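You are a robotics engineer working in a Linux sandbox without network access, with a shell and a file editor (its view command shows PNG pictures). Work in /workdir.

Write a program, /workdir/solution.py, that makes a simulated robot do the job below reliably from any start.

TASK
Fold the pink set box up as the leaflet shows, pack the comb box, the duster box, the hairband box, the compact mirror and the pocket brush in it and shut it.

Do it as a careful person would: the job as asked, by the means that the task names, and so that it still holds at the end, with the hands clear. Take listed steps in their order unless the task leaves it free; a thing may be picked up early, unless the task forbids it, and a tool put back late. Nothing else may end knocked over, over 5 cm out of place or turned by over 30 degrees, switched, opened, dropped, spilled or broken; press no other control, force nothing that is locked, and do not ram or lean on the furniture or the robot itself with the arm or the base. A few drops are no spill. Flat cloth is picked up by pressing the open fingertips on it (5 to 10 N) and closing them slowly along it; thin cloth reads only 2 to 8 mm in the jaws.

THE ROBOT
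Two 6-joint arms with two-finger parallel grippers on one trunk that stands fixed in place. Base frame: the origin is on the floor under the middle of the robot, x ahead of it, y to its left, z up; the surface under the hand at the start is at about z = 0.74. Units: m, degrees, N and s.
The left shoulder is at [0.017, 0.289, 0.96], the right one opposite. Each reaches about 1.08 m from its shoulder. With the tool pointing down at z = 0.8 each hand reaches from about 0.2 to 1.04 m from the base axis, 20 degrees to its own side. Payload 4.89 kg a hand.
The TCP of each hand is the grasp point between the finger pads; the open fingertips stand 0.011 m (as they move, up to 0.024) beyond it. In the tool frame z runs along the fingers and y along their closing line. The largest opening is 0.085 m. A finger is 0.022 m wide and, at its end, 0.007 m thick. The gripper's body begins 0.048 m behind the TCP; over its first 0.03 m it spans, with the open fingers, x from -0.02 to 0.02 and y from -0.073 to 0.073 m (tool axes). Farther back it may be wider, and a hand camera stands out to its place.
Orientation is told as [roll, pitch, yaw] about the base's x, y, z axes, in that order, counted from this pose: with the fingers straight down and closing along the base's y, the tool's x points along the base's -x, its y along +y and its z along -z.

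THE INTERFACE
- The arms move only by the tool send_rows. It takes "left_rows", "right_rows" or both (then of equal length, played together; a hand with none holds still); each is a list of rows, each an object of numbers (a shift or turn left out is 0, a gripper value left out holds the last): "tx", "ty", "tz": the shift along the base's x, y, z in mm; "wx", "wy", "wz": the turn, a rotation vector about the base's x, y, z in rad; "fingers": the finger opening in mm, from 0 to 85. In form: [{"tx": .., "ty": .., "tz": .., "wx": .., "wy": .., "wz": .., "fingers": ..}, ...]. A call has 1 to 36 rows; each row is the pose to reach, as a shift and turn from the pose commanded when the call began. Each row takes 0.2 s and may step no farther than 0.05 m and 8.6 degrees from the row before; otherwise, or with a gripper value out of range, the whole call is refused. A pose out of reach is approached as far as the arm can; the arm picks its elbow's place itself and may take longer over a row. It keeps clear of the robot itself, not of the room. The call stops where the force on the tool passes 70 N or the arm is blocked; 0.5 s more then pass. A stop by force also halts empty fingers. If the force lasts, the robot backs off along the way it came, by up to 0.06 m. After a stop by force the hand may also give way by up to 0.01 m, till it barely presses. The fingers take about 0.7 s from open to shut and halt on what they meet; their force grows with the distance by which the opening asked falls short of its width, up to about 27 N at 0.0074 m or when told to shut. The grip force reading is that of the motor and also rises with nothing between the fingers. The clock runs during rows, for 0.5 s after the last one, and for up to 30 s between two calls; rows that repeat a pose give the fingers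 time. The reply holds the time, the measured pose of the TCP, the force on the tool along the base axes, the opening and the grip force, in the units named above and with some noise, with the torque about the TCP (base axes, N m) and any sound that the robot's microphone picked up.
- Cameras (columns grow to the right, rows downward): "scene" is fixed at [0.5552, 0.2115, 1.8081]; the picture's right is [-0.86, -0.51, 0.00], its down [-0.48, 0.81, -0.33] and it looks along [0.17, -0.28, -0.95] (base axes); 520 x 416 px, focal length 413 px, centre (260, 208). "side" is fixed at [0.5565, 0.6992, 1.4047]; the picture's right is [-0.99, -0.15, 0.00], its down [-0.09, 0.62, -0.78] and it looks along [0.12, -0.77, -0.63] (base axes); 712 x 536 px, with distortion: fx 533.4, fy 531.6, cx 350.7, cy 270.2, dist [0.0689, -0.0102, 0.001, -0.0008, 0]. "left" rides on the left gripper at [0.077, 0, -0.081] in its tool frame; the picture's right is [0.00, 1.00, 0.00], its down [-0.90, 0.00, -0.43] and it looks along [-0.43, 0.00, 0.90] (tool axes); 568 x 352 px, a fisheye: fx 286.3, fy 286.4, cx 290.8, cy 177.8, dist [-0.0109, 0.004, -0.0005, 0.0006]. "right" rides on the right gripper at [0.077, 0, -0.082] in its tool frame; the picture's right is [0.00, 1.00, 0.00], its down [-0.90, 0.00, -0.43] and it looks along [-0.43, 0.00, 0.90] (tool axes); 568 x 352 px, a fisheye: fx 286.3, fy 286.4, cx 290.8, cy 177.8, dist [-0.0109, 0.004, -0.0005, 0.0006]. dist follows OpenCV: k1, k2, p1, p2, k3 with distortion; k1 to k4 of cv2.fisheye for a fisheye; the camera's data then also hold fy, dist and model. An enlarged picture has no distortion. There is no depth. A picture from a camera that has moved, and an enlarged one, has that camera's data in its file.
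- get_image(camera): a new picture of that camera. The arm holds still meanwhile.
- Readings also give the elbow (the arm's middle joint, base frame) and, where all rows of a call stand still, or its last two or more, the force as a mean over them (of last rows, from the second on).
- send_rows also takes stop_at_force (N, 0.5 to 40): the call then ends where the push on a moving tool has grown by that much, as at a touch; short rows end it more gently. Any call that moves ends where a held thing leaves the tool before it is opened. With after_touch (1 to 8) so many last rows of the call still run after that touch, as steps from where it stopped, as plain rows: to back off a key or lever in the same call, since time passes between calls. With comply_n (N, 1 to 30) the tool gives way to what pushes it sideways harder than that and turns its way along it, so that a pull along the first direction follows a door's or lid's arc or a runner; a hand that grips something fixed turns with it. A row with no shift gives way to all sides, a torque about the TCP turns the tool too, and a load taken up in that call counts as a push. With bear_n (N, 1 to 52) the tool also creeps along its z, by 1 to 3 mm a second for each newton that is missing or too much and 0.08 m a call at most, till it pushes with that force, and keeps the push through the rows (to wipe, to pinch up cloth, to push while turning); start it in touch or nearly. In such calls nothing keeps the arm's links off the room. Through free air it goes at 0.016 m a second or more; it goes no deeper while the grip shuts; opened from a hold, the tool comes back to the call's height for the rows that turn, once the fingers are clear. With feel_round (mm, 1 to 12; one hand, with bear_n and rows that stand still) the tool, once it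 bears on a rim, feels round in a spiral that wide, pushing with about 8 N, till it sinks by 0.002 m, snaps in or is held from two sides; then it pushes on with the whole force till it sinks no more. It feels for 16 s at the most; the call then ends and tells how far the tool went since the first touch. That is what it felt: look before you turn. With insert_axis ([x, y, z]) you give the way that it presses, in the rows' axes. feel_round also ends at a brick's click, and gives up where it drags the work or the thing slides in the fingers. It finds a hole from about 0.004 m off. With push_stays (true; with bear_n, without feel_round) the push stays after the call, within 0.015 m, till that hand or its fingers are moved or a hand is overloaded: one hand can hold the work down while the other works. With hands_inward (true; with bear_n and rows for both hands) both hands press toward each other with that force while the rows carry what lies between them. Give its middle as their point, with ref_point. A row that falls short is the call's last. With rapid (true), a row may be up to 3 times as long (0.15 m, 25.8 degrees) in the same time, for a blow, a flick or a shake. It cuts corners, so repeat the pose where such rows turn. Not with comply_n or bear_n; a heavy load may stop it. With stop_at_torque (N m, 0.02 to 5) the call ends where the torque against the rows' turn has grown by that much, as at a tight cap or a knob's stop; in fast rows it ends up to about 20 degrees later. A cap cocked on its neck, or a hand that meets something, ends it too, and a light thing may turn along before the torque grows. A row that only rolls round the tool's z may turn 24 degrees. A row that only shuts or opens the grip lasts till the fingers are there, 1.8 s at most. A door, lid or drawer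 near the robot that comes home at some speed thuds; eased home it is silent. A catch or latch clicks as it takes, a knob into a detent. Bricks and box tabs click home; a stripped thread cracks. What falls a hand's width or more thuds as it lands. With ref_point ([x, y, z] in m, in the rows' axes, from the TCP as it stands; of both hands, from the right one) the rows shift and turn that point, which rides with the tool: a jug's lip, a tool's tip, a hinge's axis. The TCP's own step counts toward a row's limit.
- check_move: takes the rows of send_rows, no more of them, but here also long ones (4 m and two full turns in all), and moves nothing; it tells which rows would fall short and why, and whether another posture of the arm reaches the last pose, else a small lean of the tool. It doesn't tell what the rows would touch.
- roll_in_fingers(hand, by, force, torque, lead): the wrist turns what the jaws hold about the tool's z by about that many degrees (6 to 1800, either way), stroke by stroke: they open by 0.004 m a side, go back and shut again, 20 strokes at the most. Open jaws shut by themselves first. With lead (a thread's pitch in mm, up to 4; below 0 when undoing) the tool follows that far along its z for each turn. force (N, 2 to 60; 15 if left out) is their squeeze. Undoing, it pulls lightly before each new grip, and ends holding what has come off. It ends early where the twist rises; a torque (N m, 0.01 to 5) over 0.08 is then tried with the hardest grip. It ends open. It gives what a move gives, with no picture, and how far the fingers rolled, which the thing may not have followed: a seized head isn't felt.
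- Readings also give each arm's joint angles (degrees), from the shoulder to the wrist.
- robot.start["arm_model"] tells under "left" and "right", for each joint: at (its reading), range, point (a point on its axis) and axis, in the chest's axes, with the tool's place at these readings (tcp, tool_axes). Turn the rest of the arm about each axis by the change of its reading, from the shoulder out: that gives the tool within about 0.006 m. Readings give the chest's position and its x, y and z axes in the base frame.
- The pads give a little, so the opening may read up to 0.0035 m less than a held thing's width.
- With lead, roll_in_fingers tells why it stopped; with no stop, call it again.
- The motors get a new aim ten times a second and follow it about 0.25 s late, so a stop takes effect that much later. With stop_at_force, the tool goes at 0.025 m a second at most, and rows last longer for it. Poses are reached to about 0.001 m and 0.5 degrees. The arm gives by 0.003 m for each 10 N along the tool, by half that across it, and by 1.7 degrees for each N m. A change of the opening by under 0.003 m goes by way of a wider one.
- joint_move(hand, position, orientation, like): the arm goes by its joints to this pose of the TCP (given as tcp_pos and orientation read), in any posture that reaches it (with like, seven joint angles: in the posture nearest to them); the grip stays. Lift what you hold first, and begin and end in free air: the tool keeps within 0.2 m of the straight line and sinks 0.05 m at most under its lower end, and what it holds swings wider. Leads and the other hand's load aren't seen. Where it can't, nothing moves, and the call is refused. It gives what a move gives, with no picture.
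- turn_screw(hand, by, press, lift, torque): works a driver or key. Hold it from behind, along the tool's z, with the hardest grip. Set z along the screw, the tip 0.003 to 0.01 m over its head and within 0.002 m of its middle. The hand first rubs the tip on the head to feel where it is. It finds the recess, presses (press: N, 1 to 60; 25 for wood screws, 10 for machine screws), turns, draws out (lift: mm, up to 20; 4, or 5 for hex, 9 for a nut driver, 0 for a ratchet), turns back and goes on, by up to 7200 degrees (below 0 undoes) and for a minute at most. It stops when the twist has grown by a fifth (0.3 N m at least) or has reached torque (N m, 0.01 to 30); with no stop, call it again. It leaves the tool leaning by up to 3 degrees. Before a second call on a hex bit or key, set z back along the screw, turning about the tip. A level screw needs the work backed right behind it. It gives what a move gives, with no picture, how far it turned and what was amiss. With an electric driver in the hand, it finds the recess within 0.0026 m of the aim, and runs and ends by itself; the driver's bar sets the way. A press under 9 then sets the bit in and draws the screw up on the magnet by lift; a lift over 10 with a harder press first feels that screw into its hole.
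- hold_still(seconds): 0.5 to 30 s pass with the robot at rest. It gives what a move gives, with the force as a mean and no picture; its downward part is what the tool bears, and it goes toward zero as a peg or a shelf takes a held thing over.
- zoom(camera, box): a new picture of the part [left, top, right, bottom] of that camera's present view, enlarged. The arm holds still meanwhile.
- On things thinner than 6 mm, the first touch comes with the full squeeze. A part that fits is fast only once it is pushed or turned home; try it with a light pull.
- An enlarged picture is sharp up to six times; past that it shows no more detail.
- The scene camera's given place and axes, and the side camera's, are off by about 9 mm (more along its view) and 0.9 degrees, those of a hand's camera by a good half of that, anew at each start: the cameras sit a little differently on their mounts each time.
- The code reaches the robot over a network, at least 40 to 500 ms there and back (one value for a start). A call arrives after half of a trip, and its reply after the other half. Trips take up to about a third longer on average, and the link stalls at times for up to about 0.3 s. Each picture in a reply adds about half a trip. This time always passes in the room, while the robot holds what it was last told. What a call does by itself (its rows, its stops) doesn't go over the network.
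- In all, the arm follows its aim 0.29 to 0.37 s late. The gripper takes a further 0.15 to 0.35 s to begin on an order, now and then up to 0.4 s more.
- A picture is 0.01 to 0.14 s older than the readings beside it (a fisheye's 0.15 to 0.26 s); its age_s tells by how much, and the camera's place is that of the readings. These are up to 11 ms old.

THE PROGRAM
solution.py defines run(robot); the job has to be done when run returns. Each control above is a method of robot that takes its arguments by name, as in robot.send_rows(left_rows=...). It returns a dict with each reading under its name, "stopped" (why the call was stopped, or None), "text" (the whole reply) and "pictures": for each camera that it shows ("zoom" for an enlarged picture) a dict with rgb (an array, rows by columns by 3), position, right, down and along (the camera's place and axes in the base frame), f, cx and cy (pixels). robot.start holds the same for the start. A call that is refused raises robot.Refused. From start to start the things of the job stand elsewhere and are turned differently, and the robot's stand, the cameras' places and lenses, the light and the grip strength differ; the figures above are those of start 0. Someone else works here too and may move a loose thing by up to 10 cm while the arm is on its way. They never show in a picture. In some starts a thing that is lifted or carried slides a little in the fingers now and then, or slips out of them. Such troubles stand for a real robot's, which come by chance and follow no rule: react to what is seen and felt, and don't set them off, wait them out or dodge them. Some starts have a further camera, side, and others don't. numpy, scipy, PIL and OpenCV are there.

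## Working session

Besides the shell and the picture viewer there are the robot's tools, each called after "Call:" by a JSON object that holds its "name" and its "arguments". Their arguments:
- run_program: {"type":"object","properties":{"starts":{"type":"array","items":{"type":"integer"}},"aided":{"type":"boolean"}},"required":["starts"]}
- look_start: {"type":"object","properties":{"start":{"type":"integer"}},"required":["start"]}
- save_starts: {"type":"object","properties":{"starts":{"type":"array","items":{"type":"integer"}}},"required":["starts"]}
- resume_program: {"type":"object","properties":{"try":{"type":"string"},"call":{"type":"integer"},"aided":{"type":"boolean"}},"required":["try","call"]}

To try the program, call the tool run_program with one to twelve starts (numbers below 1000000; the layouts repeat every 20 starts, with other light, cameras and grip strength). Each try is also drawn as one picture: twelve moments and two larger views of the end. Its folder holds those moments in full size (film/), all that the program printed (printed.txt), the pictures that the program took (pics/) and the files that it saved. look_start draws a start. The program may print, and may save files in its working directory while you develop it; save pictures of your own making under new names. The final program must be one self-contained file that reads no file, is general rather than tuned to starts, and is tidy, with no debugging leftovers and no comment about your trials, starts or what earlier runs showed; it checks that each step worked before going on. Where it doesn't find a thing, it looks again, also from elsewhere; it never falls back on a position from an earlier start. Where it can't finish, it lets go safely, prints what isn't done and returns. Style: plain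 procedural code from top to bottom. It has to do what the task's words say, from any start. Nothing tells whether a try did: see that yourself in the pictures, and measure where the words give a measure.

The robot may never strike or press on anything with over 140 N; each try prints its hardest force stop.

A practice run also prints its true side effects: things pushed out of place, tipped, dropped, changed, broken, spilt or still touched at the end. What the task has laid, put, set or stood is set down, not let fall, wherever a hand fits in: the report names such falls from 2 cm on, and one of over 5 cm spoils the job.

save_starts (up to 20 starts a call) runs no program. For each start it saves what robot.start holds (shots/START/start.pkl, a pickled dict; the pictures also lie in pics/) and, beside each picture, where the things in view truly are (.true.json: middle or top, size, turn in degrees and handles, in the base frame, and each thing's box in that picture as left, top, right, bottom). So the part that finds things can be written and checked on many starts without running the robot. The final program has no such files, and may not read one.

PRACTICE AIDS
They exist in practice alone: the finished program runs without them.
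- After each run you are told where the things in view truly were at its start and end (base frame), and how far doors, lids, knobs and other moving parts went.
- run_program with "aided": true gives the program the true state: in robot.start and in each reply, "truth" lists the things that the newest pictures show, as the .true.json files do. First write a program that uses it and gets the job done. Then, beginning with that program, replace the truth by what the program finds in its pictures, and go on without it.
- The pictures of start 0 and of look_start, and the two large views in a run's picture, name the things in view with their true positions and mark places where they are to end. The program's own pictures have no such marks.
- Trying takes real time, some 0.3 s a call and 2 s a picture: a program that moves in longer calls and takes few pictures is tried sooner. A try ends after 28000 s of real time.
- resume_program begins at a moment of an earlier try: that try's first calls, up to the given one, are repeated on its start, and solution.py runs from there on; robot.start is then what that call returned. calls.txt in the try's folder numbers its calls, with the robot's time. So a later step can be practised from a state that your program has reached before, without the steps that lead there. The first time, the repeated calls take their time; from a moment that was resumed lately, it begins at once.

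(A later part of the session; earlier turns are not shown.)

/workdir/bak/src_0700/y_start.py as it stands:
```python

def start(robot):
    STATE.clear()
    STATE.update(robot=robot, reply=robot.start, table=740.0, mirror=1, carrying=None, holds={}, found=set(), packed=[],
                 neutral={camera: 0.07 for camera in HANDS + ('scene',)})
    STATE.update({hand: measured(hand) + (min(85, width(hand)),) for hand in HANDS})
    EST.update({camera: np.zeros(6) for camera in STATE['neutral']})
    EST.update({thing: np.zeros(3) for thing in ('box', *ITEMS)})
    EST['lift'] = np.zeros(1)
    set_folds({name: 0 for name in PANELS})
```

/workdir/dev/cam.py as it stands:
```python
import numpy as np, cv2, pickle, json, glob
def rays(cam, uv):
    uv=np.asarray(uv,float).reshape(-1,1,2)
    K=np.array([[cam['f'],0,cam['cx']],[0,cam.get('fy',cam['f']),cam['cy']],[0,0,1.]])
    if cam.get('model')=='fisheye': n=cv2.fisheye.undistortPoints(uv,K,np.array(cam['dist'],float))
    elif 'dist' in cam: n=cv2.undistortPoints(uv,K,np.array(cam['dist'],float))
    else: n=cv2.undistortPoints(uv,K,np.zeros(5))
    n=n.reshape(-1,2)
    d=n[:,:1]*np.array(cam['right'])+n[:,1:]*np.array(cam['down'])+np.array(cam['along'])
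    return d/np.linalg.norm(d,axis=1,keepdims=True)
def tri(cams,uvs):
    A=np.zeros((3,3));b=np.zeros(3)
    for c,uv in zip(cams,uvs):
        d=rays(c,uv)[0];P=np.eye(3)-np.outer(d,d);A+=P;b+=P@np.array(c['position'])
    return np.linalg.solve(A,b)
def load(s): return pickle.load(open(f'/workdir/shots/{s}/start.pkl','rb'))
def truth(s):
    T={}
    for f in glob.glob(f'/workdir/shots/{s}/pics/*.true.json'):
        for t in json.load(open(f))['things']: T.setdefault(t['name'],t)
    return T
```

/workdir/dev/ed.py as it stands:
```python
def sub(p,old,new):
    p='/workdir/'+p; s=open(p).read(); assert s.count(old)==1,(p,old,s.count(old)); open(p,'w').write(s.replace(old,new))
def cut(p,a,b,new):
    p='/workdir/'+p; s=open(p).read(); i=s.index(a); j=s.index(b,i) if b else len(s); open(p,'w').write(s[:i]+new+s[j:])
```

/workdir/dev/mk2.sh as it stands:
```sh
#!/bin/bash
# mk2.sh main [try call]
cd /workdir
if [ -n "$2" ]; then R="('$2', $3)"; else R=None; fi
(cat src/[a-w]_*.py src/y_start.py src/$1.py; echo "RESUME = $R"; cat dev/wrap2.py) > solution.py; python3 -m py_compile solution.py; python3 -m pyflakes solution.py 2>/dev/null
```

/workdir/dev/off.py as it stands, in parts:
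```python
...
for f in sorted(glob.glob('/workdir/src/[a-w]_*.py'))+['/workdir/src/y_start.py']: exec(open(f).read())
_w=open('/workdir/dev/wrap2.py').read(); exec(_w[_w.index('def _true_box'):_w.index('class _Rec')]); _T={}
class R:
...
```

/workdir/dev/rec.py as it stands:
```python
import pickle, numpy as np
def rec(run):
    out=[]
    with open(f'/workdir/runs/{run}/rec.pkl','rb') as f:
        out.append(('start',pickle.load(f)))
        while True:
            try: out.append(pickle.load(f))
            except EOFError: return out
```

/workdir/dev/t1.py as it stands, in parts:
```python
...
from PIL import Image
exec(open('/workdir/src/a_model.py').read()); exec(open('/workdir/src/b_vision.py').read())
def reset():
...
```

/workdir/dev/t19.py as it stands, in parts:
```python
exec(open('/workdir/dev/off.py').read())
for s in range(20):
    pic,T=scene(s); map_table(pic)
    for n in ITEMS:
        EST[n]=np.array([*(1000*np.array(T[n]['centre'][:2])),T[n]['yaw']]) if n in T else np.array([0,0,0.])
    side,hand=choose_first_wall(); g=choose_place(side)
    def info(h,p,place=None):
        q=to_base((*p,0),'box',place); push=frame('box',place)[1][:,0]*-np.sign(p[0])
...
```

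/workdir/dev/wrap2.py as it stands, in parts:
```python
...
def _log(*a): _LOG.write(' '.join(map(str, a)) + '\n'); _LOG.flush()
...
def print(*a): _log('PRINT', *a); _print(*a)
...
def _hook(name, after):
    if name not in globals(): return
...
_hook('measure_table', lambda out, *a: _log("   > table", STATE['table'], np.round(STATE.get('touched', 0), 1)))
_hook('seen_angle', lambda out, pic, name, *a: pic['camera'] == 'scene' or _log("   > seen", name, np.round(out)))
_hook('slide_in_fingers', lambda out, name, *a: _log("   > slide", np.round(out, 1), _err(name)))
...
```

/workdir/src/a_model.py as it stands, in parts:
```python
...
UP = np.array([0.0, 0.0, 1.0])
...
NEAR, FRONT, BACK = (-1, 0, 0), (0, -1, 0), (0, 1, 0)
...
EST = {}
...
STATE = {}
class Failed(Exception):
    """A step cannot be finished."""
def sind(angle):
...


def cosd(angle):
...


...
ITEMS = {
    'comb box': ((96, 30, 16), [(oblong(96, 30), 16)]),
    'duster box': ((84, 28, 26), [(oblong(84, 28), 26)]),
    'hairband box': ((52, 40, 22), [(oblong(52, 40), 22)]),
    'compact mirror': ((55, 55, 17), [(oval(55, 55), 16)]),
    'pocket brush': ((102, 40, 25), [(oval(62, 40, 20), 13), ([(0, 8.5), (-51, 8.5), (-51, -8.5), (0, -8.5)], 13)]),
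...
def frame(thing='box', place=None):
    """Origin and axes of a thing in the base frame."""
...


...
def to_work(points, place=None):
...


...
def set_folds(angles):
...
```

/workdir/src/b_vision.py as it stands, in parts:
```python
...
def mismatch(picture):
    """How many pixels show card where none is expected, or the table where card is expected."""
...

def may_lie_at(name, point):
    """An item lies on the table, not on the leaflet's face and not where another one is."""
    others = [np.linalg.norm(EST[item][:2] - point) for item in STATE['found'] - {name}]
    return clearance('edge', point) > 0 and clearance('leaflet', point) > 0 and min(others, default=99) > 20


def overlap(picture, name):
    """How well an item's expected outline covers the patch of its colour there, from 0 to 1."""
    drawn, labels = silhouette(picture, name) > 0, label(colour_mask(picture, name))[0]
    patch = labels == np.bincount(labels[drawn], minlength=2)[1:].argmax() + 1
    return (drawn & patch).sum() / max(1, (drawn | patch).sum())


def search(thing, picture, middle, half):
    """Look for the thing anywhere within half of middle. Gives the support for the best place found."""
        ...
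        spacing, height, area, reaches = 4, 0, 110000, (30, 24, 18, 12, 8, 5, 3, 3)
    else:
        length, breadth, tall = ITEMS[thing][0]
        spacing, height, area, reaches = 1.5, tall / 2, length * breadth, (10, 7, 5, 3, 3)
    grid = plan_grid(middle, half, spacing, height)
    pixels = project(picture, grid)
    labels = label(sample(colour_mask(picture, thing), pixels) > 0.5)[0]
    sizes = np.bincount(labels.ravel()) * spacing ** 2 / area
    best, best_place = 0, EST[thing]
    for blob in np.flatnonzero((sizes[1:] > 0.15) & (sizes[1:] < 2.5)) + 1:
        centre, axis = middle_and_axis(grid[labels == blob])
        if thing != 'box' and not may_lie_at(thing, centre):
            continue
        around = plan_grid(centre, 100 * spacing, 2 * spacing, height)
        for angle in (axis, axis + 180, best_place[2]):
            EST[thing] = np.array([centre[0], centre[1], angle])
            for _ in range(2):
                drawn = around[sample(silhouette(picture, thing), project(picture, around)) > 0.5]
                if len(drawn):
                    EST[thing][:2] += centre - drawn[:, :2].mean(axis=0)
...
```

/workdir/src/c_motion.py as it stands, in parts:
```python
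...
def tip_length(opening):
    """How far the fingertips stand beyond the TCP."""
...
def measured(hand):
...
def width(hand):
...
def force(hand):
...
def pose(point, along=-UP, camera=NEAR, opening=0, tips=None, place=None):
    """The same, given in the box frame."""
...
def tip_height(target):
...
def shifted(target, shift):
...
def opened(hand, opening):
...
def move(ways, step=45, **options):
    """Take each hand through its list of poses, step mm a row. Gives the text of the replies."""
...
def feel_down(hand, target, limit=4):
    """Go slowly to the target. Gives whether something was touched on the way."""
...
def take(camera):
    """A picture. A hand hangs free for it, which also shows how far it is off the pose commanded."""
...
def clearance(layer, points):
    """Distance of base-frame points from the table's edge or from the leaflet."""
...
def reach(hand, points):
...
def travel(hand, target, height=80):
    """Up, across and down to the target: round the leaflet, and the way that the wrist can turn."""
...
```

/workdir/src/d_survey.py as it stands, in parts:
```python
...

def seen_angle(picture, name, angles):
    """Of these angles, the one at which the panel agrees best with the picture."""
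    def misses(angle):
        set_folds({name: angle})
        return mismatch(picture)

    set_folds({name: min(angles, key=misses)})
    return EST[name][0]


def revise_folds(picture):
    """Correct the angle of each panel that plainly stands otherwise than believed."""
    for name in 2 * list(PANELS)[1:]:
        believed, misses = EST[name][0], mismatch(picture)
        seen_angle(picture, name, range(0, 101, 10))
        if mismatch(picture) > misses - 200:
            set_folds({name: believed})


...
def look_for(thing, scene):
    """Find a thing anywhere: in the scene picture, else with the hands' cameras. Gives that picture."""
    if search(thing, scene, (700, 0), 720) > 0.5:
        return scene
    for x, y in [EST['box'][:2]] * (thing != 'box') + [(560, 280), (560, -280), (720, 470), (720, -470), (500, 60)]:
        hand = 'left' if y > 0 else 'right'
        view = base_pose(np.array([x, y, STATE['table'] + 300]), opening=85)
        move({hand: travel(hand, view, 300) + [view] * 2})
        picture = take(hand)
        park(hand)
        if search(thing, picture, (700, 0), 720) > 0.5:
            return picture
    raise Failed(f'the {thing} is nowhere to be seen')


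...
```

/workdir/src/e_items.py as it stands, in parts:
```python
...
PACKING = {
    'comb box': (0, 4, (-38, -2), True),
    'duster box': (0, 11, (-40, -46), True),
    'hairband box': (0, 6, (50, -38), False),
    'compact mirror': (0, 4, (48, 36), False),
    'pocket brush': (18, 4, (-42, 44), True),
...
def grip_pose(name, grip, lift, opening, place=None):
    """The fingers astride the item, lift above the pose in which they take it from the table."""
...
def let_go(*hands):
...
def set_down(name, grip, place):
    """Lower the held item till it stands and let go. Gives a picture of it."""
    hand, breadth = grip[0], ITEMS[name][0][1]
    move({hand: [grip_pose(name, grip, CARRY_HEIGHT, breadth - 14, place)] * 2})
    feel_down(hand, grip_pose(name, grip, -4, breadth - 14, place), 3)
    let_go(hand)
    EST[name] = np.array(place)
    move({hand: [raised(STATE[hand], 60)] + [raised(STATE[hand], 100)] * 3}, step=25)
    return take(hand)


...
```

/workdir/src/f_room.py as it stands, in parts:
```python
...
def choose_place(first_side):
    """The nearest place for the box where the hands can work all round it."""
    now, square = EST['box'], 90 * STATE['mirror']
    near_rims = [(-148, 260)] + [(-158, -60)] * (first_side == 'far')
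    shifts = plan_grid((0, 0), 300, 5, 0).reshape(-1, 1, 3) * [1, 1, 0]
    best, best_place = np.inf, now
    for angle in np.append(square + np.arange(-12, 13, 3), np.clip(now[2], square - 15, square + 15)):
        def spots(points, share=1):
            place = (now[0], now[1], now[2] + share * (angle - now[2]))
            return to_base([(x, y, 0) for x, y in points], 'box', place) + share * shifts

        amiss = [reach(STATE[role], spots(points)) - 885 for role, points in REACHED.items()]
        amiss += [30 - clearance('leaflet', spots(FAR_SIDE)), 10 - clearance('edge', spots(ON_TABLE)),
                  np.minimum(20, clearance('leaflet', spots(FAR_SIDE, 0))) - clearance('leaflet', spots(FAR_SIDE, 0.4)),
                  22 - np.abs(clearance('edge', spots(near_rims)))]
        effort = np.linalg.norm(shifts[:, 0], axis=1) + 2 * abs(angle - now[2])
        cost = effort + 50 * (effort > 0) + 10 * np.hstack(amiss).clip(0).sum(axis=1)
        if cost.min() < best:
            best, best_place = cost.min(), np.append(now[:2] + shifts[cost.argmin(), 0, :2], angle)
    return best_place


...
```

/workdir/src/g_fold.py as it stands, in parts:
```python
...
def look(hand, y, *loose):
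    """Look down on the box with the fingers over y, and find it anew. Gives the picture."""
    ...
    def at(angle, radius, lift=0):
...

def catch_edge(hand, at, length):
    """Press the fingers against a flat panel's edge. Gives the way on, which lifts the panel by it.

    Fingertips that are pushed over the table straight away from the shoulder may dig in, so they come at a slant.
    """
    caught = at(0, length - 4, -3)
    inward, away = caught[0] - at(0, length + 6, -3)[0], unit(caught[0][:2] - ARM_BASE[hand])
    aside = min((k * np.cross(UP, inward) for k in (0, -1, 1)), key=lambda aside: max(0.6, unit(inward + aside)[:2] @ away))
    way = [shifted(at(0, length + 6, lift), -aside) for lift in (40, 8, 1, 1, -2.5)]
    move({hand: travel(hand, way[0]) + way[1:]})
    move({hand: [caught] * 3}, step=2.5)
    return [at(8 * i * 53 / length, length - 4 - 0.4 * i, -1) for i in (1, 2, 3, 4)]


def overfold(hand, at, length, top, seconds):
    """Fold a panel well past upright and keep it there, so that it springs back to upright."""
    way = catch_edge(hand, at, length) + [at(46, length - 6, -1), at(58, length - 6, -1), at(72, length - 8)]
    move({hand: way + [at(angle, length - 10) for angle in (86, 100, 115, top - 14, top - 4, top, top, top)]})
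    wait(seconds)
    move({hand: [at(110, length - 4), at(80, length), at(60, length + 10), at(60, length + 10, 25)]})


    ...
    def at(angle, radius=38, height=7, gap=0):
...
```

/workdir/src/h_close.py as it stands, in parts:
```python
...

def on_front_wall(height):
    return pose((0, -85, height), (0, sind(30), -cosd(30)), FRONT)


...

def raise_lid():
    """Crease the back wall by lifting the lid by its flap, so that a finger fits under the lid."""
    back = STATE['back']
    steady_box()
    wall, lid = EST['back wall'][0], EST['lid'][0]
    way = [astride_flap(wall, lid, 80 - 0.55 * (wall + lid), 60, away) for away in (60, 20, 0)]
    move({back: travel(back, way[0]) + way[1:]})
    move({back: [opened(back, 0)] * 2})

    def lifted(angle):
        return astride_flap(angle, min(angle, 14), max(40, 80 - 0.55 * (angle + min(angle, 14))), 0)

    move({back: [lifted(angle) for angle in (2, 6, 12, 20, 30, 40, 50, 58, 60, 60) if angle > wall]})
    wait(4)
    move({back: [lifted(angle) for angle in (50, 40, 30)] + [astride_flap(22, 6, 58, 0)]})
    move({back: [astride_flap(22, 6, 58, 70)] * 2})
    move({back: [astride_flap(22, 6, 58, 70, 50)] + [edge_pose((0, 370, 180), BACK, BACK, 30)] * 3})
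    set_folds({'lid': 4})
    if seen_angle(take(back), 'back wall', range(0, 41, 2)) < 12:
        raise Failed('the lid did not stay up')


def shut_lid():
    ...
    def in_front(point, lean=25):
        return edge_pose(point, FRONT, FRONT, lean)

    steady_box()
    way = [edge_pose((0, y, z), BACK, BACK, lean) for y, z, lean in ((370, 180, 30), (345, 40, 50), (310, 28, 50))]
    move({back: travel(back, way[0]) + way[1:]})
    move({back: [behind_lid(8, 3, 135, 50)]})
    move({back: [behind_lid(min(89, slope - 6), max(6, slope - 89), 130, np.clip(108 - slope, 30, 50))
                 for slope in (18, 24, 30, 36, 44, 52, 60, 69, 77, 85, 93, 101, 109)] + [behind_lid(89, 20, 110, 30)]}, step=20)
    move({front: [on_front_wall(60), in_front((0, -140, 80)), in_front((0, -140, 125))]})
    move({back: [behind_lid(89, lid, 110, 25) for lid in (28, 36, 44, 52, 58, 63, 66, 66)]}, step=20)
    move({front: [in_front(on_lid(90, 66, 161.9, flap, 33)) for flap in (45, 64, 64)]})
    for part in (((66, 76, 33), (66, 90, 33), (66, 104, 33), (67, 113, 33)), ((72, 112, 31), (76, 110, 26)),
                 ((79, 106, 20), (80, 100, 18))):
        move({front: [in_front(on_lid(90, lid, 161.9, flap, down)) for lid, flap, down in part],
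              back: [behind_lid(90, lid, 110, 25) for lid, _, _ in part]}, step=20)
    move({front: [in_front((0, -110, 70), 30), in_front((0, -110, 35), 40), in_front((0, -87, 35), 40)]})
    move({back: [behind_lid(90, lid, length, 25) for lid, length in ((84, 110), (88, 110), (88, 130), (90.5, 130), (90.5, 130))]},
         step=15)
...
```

```bash
cd /workdir && cp -r src bak/src_0850 && python3 - <<'E'
exec(open('/workdir/dev/ed.py').read())
cut('src/g_fold.py','def catch_edge','def overfold','''def catch_edge(hand, at, length):
    """Press the fingers against a flat panel's edge. Gives the way on, which lifts the panel by it.

    The fingertips bear only lightly on the table, for they dig in when they are pushed over it under a load.
    """
    way = [at(0, length + 6, lift) for lift in (40, 8, 2, 0, 0)]
    move({hand: travel(hand, way[0]) + way[1:]})
    move({hand: way[-1:] * 3 + [at(0, length - 4)] * 3}, step=2.5, bear_n=1.2)
    STATE[hand] = shifted(STATE[hand], UP * (measured(hand)[0] - STATE[hand][0] - 0.4))
    return [at(8 * i * 53 / length, length - 4 - 0.4 * i, -1) for i in (1, 2, 3, 4)]


''')
cut('src/h_close.py','def on_front_wall','def raise_lid','''def astride_near_wall(opening, away=0):
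    along = np.array([0, sind(30), -cosd(30)])
    return pose((-106, -12, 38) - away * along, along, FRONT, opening, 0)


def steady_box():
    """The front hand keeps the box from tipping up: it holds it by the near wall."""
    front = STATE['front']
    if STATE['holds'].get(front) == 'wall':
        return
    look(STATE['back'], 290)
    move({front: travel(front, astride_near_wall(40, 60)) + [astride_near_wall(40, 30)] * 2})
    if feel_down(front, astride_near_wall(40)):
        raise Failed('the fingers do not get astride the near wall')
    move({front: [opened(front, 0)] * 2})
    if not 0.8 < width(front) < 4:
        raise Failed('the near wall is not between the fingers')
    STATE['holds'][front] = 'wall'


''')
sub('src/h_close.py','''    set_folds({'lid': 4})
    if seen_angle(take(back), 'back wall', range(0, 41, 2)) < 12:
        raise Failed('the lid did not stay up')
''','''    see_folds(take(back), [{'back wall': wall, 'lid': lid} for a in range(0, 41, 3) for wall, lid in ((a, 0), (0, a))])
    if EST['back wall'][0] < 12:
        raise Failed('the back wall did not stay up')
''')
sub('src/h_close.py','''    move({front: [on_front_wall(60), in_front((0, -140, 80)), in_front((0, -140, 125))]})
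''','''    del STATE['holds'][front]
    move({front: [opened(front, 20)] * 2})
    move({front: [astride_near_wall(20, 50), in_front((-40, -140, 100)), in_front((0, -140, 125))]})
''')
cut('src/d_survey.py','def seen_angle','def revise_folds','''def see_folds(picture, choices):
    """Take that choice of crease angles which agrees best with the picture."""
    def misses(angles):
        set_folds(angles)
        return mismatch(picture)

    set_folds(min(choices, key=misses))


def seen_angle(picture, name, angles):
    see_folds(picture, [{name: angle} for angle in angles])
    return EST[name][0]


''')
cut('src/b_vision.py','def may_lie_at','def overlap','''def may_lie_at(thing, point):
    """A thing lies on the table and not on the leaflet's face, and an item not where another one is."""
    others = [np.linalg.norm(EST[item][:2] - point) for item in STATE['found'] - {thing} if thing in ITEMS]
    return clearance('edge', point) > 0 and clearance('leaflet', point) > 0 and min(others, default=99) > 20


''')
sub('src/b_vision.py',"if thing != 'box' and not may_lie_at(thing, centre):","if not may_lie_at(thing, centre):")
sub('src/b_vision.py',"""    best, best_place = 0, EST[thing]
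    for blob""","""    best, best_place = 0.4, EST[thing]
    for blob""") if 0 else None
sub('src/d_survey.py','''    if search(thing, scene, (700, 0), 720) > 0.5:
        return scene
    for x, y in [EST['box'][:2]] * (thing != 'box') + [(560, 280), (560, -280), (720, 470), (720, -470), (500, 60)]:''','''    before = EST[thing]
    if search(thing, scene, (700, 0), 720) > 0.5:
        return scene
    for x, y in [EST['box'][:2]] * (thing != 'box') + [(560, 280), (560, -280), (720, 470), (720, -470), (500, 60)]:''')
sub('src/d_survey.py','''            return picture
    raise Failed(f'the {thing} is nowhere''','''            return picture
    EST[thing] = before
    raise Failed(f'the {thing} is nowhere''')
sub('src/e_items.py','''    feel_down(hand, grip_pose(name, grip, -4, breadth - 14, place), 3)
    let_go(hand)
''','''    floor = grip_pose(name, grip, -4, breadth - 14, place)
    feel_down(hand, floor, 3)
    if tip_height(STATE[hand]) > tip_height(floor) + 16:
        raise Failed(f'the {name} comes down on something')
    let_go(hand)
''')
sub('src/f_room.py','''        effort = np.linalg.norm(shifts[:, 0], axis=1) + 2 * abs(angle - now[2])
        cost = effort + 50 * (effort > 0) + 10 * np.hstack(amiss).clip(0).sum(axis=1)
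''','''        finger = spots([(-165, 260)])[:, 0]
        cramped = (420 - reach(STATE['back'], finger)).clip(0) * (clearance('edge', finger) > -15)
        effort = np.linalg.norm(shifts[:, 0], axis=1) + 2 * abs(angle - now[2])
        cost = effort + 50 * (effort > 0) + 3 * cramped + 10 * np.hstack(amiss).clip(0).sum(axis=1)
''')
sub('dev/wrap2.py',"_hook('seen_angle', lambda out, pic, name, *a: pic['camera'] == 'scene' or _log(\"   > seen\", name, np.round(out)))","_hook('see_folds', lambda out, pic, ch, *a: pic['camera'] == 'scene' or _log('   > seen', *(f'{n}={EST[n][0]:.0f}' for n in ch[0])))")
E
python3 dev/t19.py | cut -c1-150; python3 - <<'E'
exec(open('/workdir/dev/off.py').read())
import re
for s in (37,27,43,44,46,48,50,51,54,22,39):
    r=f'039_start{s}'; Rr=rec(r); L=open(f'/workdir/runs/{r}/log.txt').read()
    print(s,[round(1000*Rr[int(i)][1][h+'_tcp_pos'][2]-740+0) for i,h in re.findall(r'\[(\d+)\] set_down t.*stopped in row \d+ \((\w+)',L)])
print({n:round(PACKING[n][1]+tip_length(ITEMS[n][0][1]),1) for n in ITEMS})
E
```

```text
0 [ 710.   -4. -118.] -> [690.   1. -90.] near F 598/1/e84 | wall  | wing 492/19/e30 | leaf 75 ['dust']
1 [612. -14. -93.] -> [572. -14. -78.] near F 527/41/e100 | wall  | wing 421/4/e119 | leaf 30 ['hair']
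2 [545. -58. -99.] -> [545. -58. -99.] near B 448/57/e-37 | wall  | wing 310/34/e-59 | leaf 98 ['comb', 'dust']
3 [669. -48.  82.] -> [649. -48.  90.] near F 544/46/e92 | wall  | wing 472/26/e89 | leaf 32 []
4 [ 636. -210.  100.] -> [ 611. -190.  100.] near F 431/6/e79 | wall  | wing 514/58/e8 | leaf 60 ['dust']
5 [ 707. -225.  113.] -> [ 642. -165.  105.] near F 515/15/e75 | wall  | wing 518/62/e-85 | leaf 124 ['pock']
6 [ 652.   89. -120.] -> [ 637.   89. -105.] near F 508/8/e86 | wall  | wing 461/56/e-40 | leaf 60 ['comp']
7 [619. -37. -69.] -> [604. -37. -75.] near F 596/72/e40 | wall  | wing 461/4/e117 | leaf 33 ['dust', 'hair']
8 [ 571.  -67. -107.] -> [ 571.  -67. -105.] near F 523/30/e25 | wall  | wing 319/42/e-56 | leaf 60 ['hair']
9 [ 782.  119. -103.] -> [ 687.  109. -103.] near F 601/7/e80 | wall  | wing 514/50/e-81 | leaf 119 ['hair']
10 [ 690. -173.  104.] -> [ 660. -143.  104.] near F 497/3/e45 | wall  | wing 515/57/e-59 | leaf 71 ['dust']
11 [ 679.  159. -108.] -> [ 669.  134. -102.] near F 495/1/e87 | wall  | wing 517/52/e9 | leaf 53 []
12 [ 742.   52. -103.] -> [687.  72. -99.] near F 590/14/e40 | wall  | wing 497/41/e-67 | leaf 98 ['comp']
13 [ 645.   51. -115.] -> [640.  46. -87.] near B 634/76/e-69 | wall  | wing 472/22/e-50 | leaf 28 ['dust', 'comp']
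14 [641. -34. -99.] -> [651. -34. -96.] near F 556/32/e-74 | wall  | wing 425/26/e-51 | leaf 84 ['comb']
15 [ 581.   11. -126.] -> [ 581.   11. -105.] near F 489/5/e81 | wall  | wing 369/52/e-45 | leaf 47 ['hair']
16 [634. -65. -85.] -> [599. -55. -81.] near F 590/53/e65 | wall  | wing 425/2/e82 | leaf 32 ['dust']
17 [ 723. -200.  104.] -> [ 663. -140.  104.] near F 521/0/e72 | wall  | wing 515/56/e-59 | leaf 103 ['comp', 'pock']
18 [ 688.  -38. -119.] -> [663. -33. -93.] near F 598/3/e120 | wall  | wing 446/21/e40 | leaf 34 ['dust']
19 [ 637.   -7. -109.] -> [ 527.  -62. -102.] near F 533/17/e96 | wall  | wing 287/41/e-88 | leaf 31 ['comb', 'hair']
37 [26, 22, 25, 28, 37, 30, 27, 35]
27 [34, 26, 31, 37, 29, 27, 35]
43 [30, 37, 28, 27, 35]
44 [34, 29, 37, 30, 27, 40]
46 [24, 29, 37, 29, 27, 33]
48 [26, 29, 37, 30, 25, 34]
50 [33, 30, 37, 30, 28, 35]
51 [29, 37, 29, 25, 35]
54 [29, 37, 31, 27, 34]
22 [24, 33, 34, 36, 31, 27, 34]
39 [25, 28, 28, 37, 29, 27, 34]
{'comb box': 26.7, 'duster box': 33.9, 'hairband box': 27.5, 'compact mirror': 23.0, 'pocket brush': 25.5}
```

```bash
cd /workdir && python3 - <<'E'
exec(open('/workdir/dev/off.py').read())
import re
for s in (37,44,50):
    r=f'039_start{s}'; Rr=rec(r); L=open(f'/workdir/runs/{r}/log.txt').read()
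    i,h=re.findall(r'\[(\d+)\] set_down t.*stopped in row \d+ \((\w+)',L)[-1]; i=int(i); at(Rr,i-2); print(r)
    for k in range(i-7,i+4):
        x=Rr[k][1]; T={t['name']:t for t in x.get('truth',[])}; b=T.get('pocket brush')
        if 'left_tcp_pos' in x and Rr[k][0]!='get_image':
            STATE['reply']=x; print('  ',k,to_work(measured(h)[0]).round(1),round(width(h),1),(frame()[1].T@force(h)).round(1),b and (to_work(1000*np.array(b['centre'])).round(1),b['tilt']), 'stop' if x['stopped'] else '')
E
```

```text
039_start37
   229 [191.8 392.3  56.2] 63.5 [0.1 0.2 0.4] (array([211.1, 383.4,  11.9]), 0) 
   230 [191.  393.2  25.6] 63.5 [-0.2 -0.7 -0.1] (array([211.1, 383.4,  11.9]), 0) 
   231 [191.  393.3  25.7] 40.1 [-0.1  0.3  0.2] (array([211.1, 383.4,  12.9]), 0) 
   232 [-59.8  44.9  98.2] 40.1 [-0.1 -0.1 -0.5] (array([-37.5,  45.2,  84.9]), 0) 
   234 [-64.8  43.1  98. ] 40.1 [ 0.4 -1.   0.3] (array([-43.1,  43.4,  84.9]), 0) 
   235 [-64.   43.7  34.5] 40.1 [ 1.1 -0.2  0.8] (array([-42.1,  43.2,  20.9]), 0) stop
   236 [-64.   43.7  34.5] 48.3 [ 0.3 -0.4  0. ] (array([-41.9,  44.1,  13.9]), 0) 
   237 [-66.2  44.1 120.1] 48.3 [-0.4  0.4  0.5] (array([-41.9,  44.1,  13.9]), 0) 
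039_start44
   225 [ 69.4 432.7  55.2] 64.1 [ 1.1  0.6 -0.8] (array([ 90.8, 434.5,  12. ]), 0) 
   226 [ 69.4 433.1  25.3] 64.1 [ 0.  -0.4  0.1] (array([ 90.8, 434.5,  12. ]), 0) 
   227 [ 69.4 433.1  25.5] 39.8 [-0.2 -0.   0.4] (array([ 90.8, 434.5,  13. ]), 1) 
   228 [-60.6  43.6  97.4] 39.8 [-0.3 -0.6 -0.3] (array([-39. ,  44.1,  85. ]), 1) 
   230 [-65.7  42.8  97.4] 39.8 [-0.2 -0.7 -0.4] (array([-44.1,  43.9,  84. ]), 0) 
   231 [-65.4  42.5  39.5] 39.8 [-0.3  0.8  0.3] (array([-43.3,  42.7,  27. ]), 0) stop
   232 [-64.9  43.2  39.7] 47.4 [ 0.1 -0.1  0.1] (array([-44.2,  42.9,  14. ]), 0) 
   233 [-64.7  42.9 120.3] 47.4 [-0.1 -0.1  0.2] (array([-44.2,  42.9,  14. ]), 0) 
039_start50
   202 [305.8 452.4  55.5] 64.4 [-0.  -0.1  0.2] (array([319.2, 465.9,  12. ]), 0) 
   203 [306.1 450.2  25.5] 64.4 [0.  1.  0.7] (array([319.2, 465.9,  12. ]), 0) 
   204 [306.1 450.2  25.9] 40.2 [-0.   0.2  0.6] (array([320.9, 464.5,  13. ]), 0) 
   205 [-59.8  41.7  96.7] 40.2 [-0.3 -0.2 -0.3] (array([-39.3,  41. ,  83. ]), 0) 
   207 [-65.4  43.4  98.3] 40.2 [-0.3  0.1  0. ] (array([-45. ,  43.3,  85. ]), 0) 
   208 [-64.1  44.3  34.6] 40.2 [-0.2  0.3  0.7] (array([-43.8,  44.1,  21. ]), 0) stop
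   209 [-64.1  44.3  34.7] 48.8 [-0.2 -0.1  0.1] (array([-43.8,  44.1,  14. ]), 0) 
   210 [-64.9  43.2 120.8] 48.8 [-0.3  0.2  0.5] (array([-43.8,  44.1,  14. ]), 0) 
```

```bash
cd /workdir && cat > dev/t21.py <<'E'
import numpy as np, itertools, cv2
from scipy.optimize import differential_evolution
def rect(x0,x1,y0,y1): return np.array([(x0,y0),(x1,y0),(x1,y1),(x0,y1)],float)
def ell(cx,a,b): t=np.radians(np.arange(0,360,22.5)); return np.c_[cx+a*np.cos(t),b*np.sin(t)]
D=np.c_[np.cos(np.radians(np.arange(0,360,7.5))),np.sin(np.radians(np.arange(0,360,7.5)))].T
def gap(A,B): return ((B@D).min(0)-(A@D).max(0)).max()
def parts(n,alongx,flip=1):
    P={'comb':[rect(-48,48,-15,15)],'dust':[rect(-42,42,-14,14)],'hair':[rect(-26,26,-20,20)],'mirr':[ell(0,27.5,27.5)],'brus':[ell(20,31,20),rect(-51,0,-8.5,8.5)]}[n]
    h={'comb':15,'dust':14,'hair':20,'mirr':27.5,'brus':20}[n]; o=18*(n=='brus'); w=17 if n=='dust' else 25
    F=[rect(o-11,o+11,h,h+9),rect(o-11,o+11,-h-9,-h)]; W=[rect(o-13,o+13,h,h+w),rect(o-13,o+13,-h-w,-h)]
    f=lambda L:[(p*[flip,1]) if alongx else (p*[flip,1])[:,::-1] for p in L]
    return f(P),f(F),f(W)
walls=[rect(-200,-104,-200,84),rect(104,200,-200,84),rect(-200,200,-200,-80),rect(-106,-50,82,85),rect(50,106,82,85)]
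N=['comb','dust','hair','mirr','brus']
def margins(x,al,verbose=False):
    x=x.reshape(5,2); placed=[]; m=[]
    for k,n in enumerate(N):
        new=[]
        for flip in ((1,-1) if n=='brus' else (1,)):
            P,F,W=[[p+x[k] for p in L] for L in parts(n,al[k],flip)]
            A=np.vstack(P); B=np.vstack(W)
            m.append((min(A[:,0].min()+104,104-A[:,0].max(),A[:,1].min()+80,81-A[:,1].max()),n+' wall'))
            m.append((min(B[:,0].min()+104,104-B[:,0].max(),B[:,1].min()+80,*[gap(w,e) for w in W for e in walls[3:]])+5,n+' knuckle'))
            for q,nm in placed:
                m.append((min(gap(p,q) for p in P),n+'-'+nm)); m.append((min(gap(p,q) for p in F)+2,n+' finger-'+nm))
            new=P
        placed+=[(p,n) for p in new]
    if verbose: print([(round(a,1),b) for a,b in sorted(m)[:9]])
    return min(a for a,b in m)
if __name__=='__main__':
    from scipy.optimize import minimize
    print('now',end=' '); margins(np.array([-38,-2,-40,-46,50,-38,48,36,-42,44.]),(1,1,0,0,1),True)
    rng=np.random.default_rng(0)
    for al,x0 in (((1,1,0,0,1),[-46,-2,-46,-46,50,-47,50,12,-16,53]),((1,1,0,0,1),[-36,57,-46,-46,50,-42,50,25,-44,5]),((1,1,0,1,1),[-46,-2,-46,-46,50,-47,66,12,-16,53]),((1,1,0,0,1),[-36,57,-46,-46,50,-42,50,20,-44,5])):
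        x=np.array(x0,float); best=margins(x,al)
        for i in range(2500):
            y=x+rng.normal(size=10)*rng.choice([0.3,1,2.5])*(rng.random(10)<0.5); v=margins(y,al)
            if v>=best-0.003: x,best=y,v
        print(al,round(best,1),x.round(0)); margins(x,al,True)
E
time python3 dev/t21.py
```

```text
now [(np.float64(-2.0), 'brus knuckle'), (np.float64(4.0), 'brus finger-comb'), (np.float64(4.0), 'brus finger-comb'), (np.float64(8.0), 'dust finger-comb'), (np.float64(8.0), 'dust knuckle'), (np.float64(8.5), 'mirr knuckle'), (np.float64(11.0), 'brus-comb'), (np.float64(11.0), 'brus-comb'), (np.float64(11.0), 'brus wall')]
(1, 1, 0, 0, 1) 7.2 [-46.   1. -47. -47.  42. -47.  49.  14. -17.  54.]
[(np.float64(7.2), 'brus knuckle'), (np.float64(7.2), 'mirr-hair'), (np.float64(7.2), 'brus wall'), (np.float64(7.2), 'brus wall'), (np.float64(7.2), 'brus-mirr'), (np.float64(7.3), 'dust knuckle'), (np.float64(7.3), 'mirr knuckle'), (np.float64(7.3), 'hair wall'), (np.float64(7.7), 'brus-mirr')]
(1, 1, 0, 0, 1) 9.2 [-32.  57. -38. -45.  44. -43.  47.  20. -41.   6.]
[(np.float64(9.2), 'brus finger-dust'), (np.float64(9.2), 'brus finger-dust'), (np.float64(9.2), 'comb wall'), (np.float64(9.2), 'brus finger-comb'), (np.float64(9.2), 'brus finger-comb'), (np.float64(9.3), 'dust knuckle'), (np.float64(9.3), 'mirr-hair'), (np.float64(9.4), 'brus-mirr'), (np.float64(9.9), 'mirr knuckle')]
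(1, 1, 0, 1, 1) 9.0 [-43.   0. -38. -45.  54. -45.  67.  25. -15.  52.]
[(np.float64(9.0), 'mirr wall'), (np.float64(9.0), 'hair wall'), (np.float64(9.1), 'brus knuckle'), (np.float64(9.1), 'mirr finger-hair'), (np.float64(9.1), 'brus-mirr'), (np.float64(9.2), 'dust knuckle'), (np.float64(9.2), 'brus finger-comb'), (np.float64(9.2), 'brus finger-comb'), (np.float64(9.3), 'dust finger-comb')]
(1, 1, 0, 0, 1) 9.2 [-32.  57. -38. -45.  45. -44.  47.  19. -41.   6.]
[(np.float64(9.2), 'brus finger-comb'), (np.float64(9.2), 'brus finger-comb'), (np.float64(9.2), 'dust knuckle'), (np.float64(9.3), 'brus finger-dust'), (np.float64(9.3), 'brus finger-dust'), (np.float64(9.3), 'comb wall'), (np.float64(9.4), 'mirr knuckle'), (np.float64(9.4), 'mirr-hair'), (np.float64(9.6), 'comb knuckle')]
real	0m8.350s
user	0m8.444s
sys	0m0.056s
```

```bash
cd /workdir && sed -i 's/min(A\[:,0\].min()+104,104-A\[:,0\].max(),A\[:,1\].min()+80,81/min(A[:,0].min()+96,96-A[:,0].max(),A[:,1].min()+76,81/; s/print(\[(round(a,1),b)/print([(round(float(a),1),b)/' dev/t21.py && python3 dev/t21.py
```

```text
now [(-2.0, 'brus knuckle'), (3.0, 'brus wall'), (3.0, 'brus wall'), (4.0, 'brus finger-comb'), (4.0, 'brus finger-comb'), (8.0, 'dust finger-comb'), (8.0, 'dust knuckle'), (8.5, 'mirr knuckle'), (10.0, 'comb wall')]
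(1, 1, 0, 0, 1) 6.5 [-41.  -1. -42. -47.  50. -44.  50.  17. -17.  54.]
[(6.5, 'hair wall'), (6.5, 'mirr knuckle'), (6.5, 'brus-mirr'), (6.5, 'brus knuckle'), (6.5, 'brus wall'), (6.5, 'brus wall'), (6.5, 'dust knuckle'), (6.5, 'mirr-hair'), (6.7, 'comb wall')]
(1, 1, 0, 0, 1) 8.4 [-33.  58. -45. -46.  51. -41.  48.  25. -37.   4.]
[(8.4, 'mirr knuckle'), (8.4, 'comb wall'), (8.4, 'brus wall'), (8.4, 'brus wall'), (8.5, 'brus-mirr'), (8.5, 'mirr finger-comb'), (8.5, 'dust knuckle'), (8.5, 'brus finger-dust'), (8.5, 'brus finger-dust')]
(1, 1, 0, 1, 1) 7.1 [-39.  -2. -29. -46.  55. -43.  61.  25. -17.  54.]
[(7.1, 'brus knuckle'), (7.1, 'brus-mirr'), (7.1, 'mirr wall'), (7.1, 'brus wall'), (7.1, 'brus wall'), (7.1, 'hair wall'), (7.1, 'mirr finger-hair'), (7.8, 'dust knuckle'), (7.8, 'dust finger-comb')]
(1, 1, 0, 0, 1) 8.4 [-33.  57. -40. -46.  38. -40.  48.  24. -37.   4.]
[(8.4, 'brus finger-dust'), (8.4, 'brus finger-dust'), (8.4, 'mirr knuckle'), (8.4, 'brus-mirr'), (8.4, 'brus wall'), (8.4, 'brus wall'), (8.5, 'dust knuckle'), (8.6, 'mirr finger-comb'), (8.8, 'hair finger-dust')]
```

```bash
cd /workdir && python3 - <<'E'
exec(open('/workdir/dev/ed.py').read())
cut('src/e_items.py',"    'comb box': (0, 4,","}\nCARRY","""    'comb box': (0, 4, (-31, 57), True),
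    'duster box': (0, 11, (-42, -46), True),
    'hairband box': (0, 6, (46, -41), False),
    'compact mirror': (0, 4, (48, 24), False),
    'pocket brush': (18, 4, (-38, 4), True),
""")
E
dev/mk2.sh z_run
```

```text
(no output)
```

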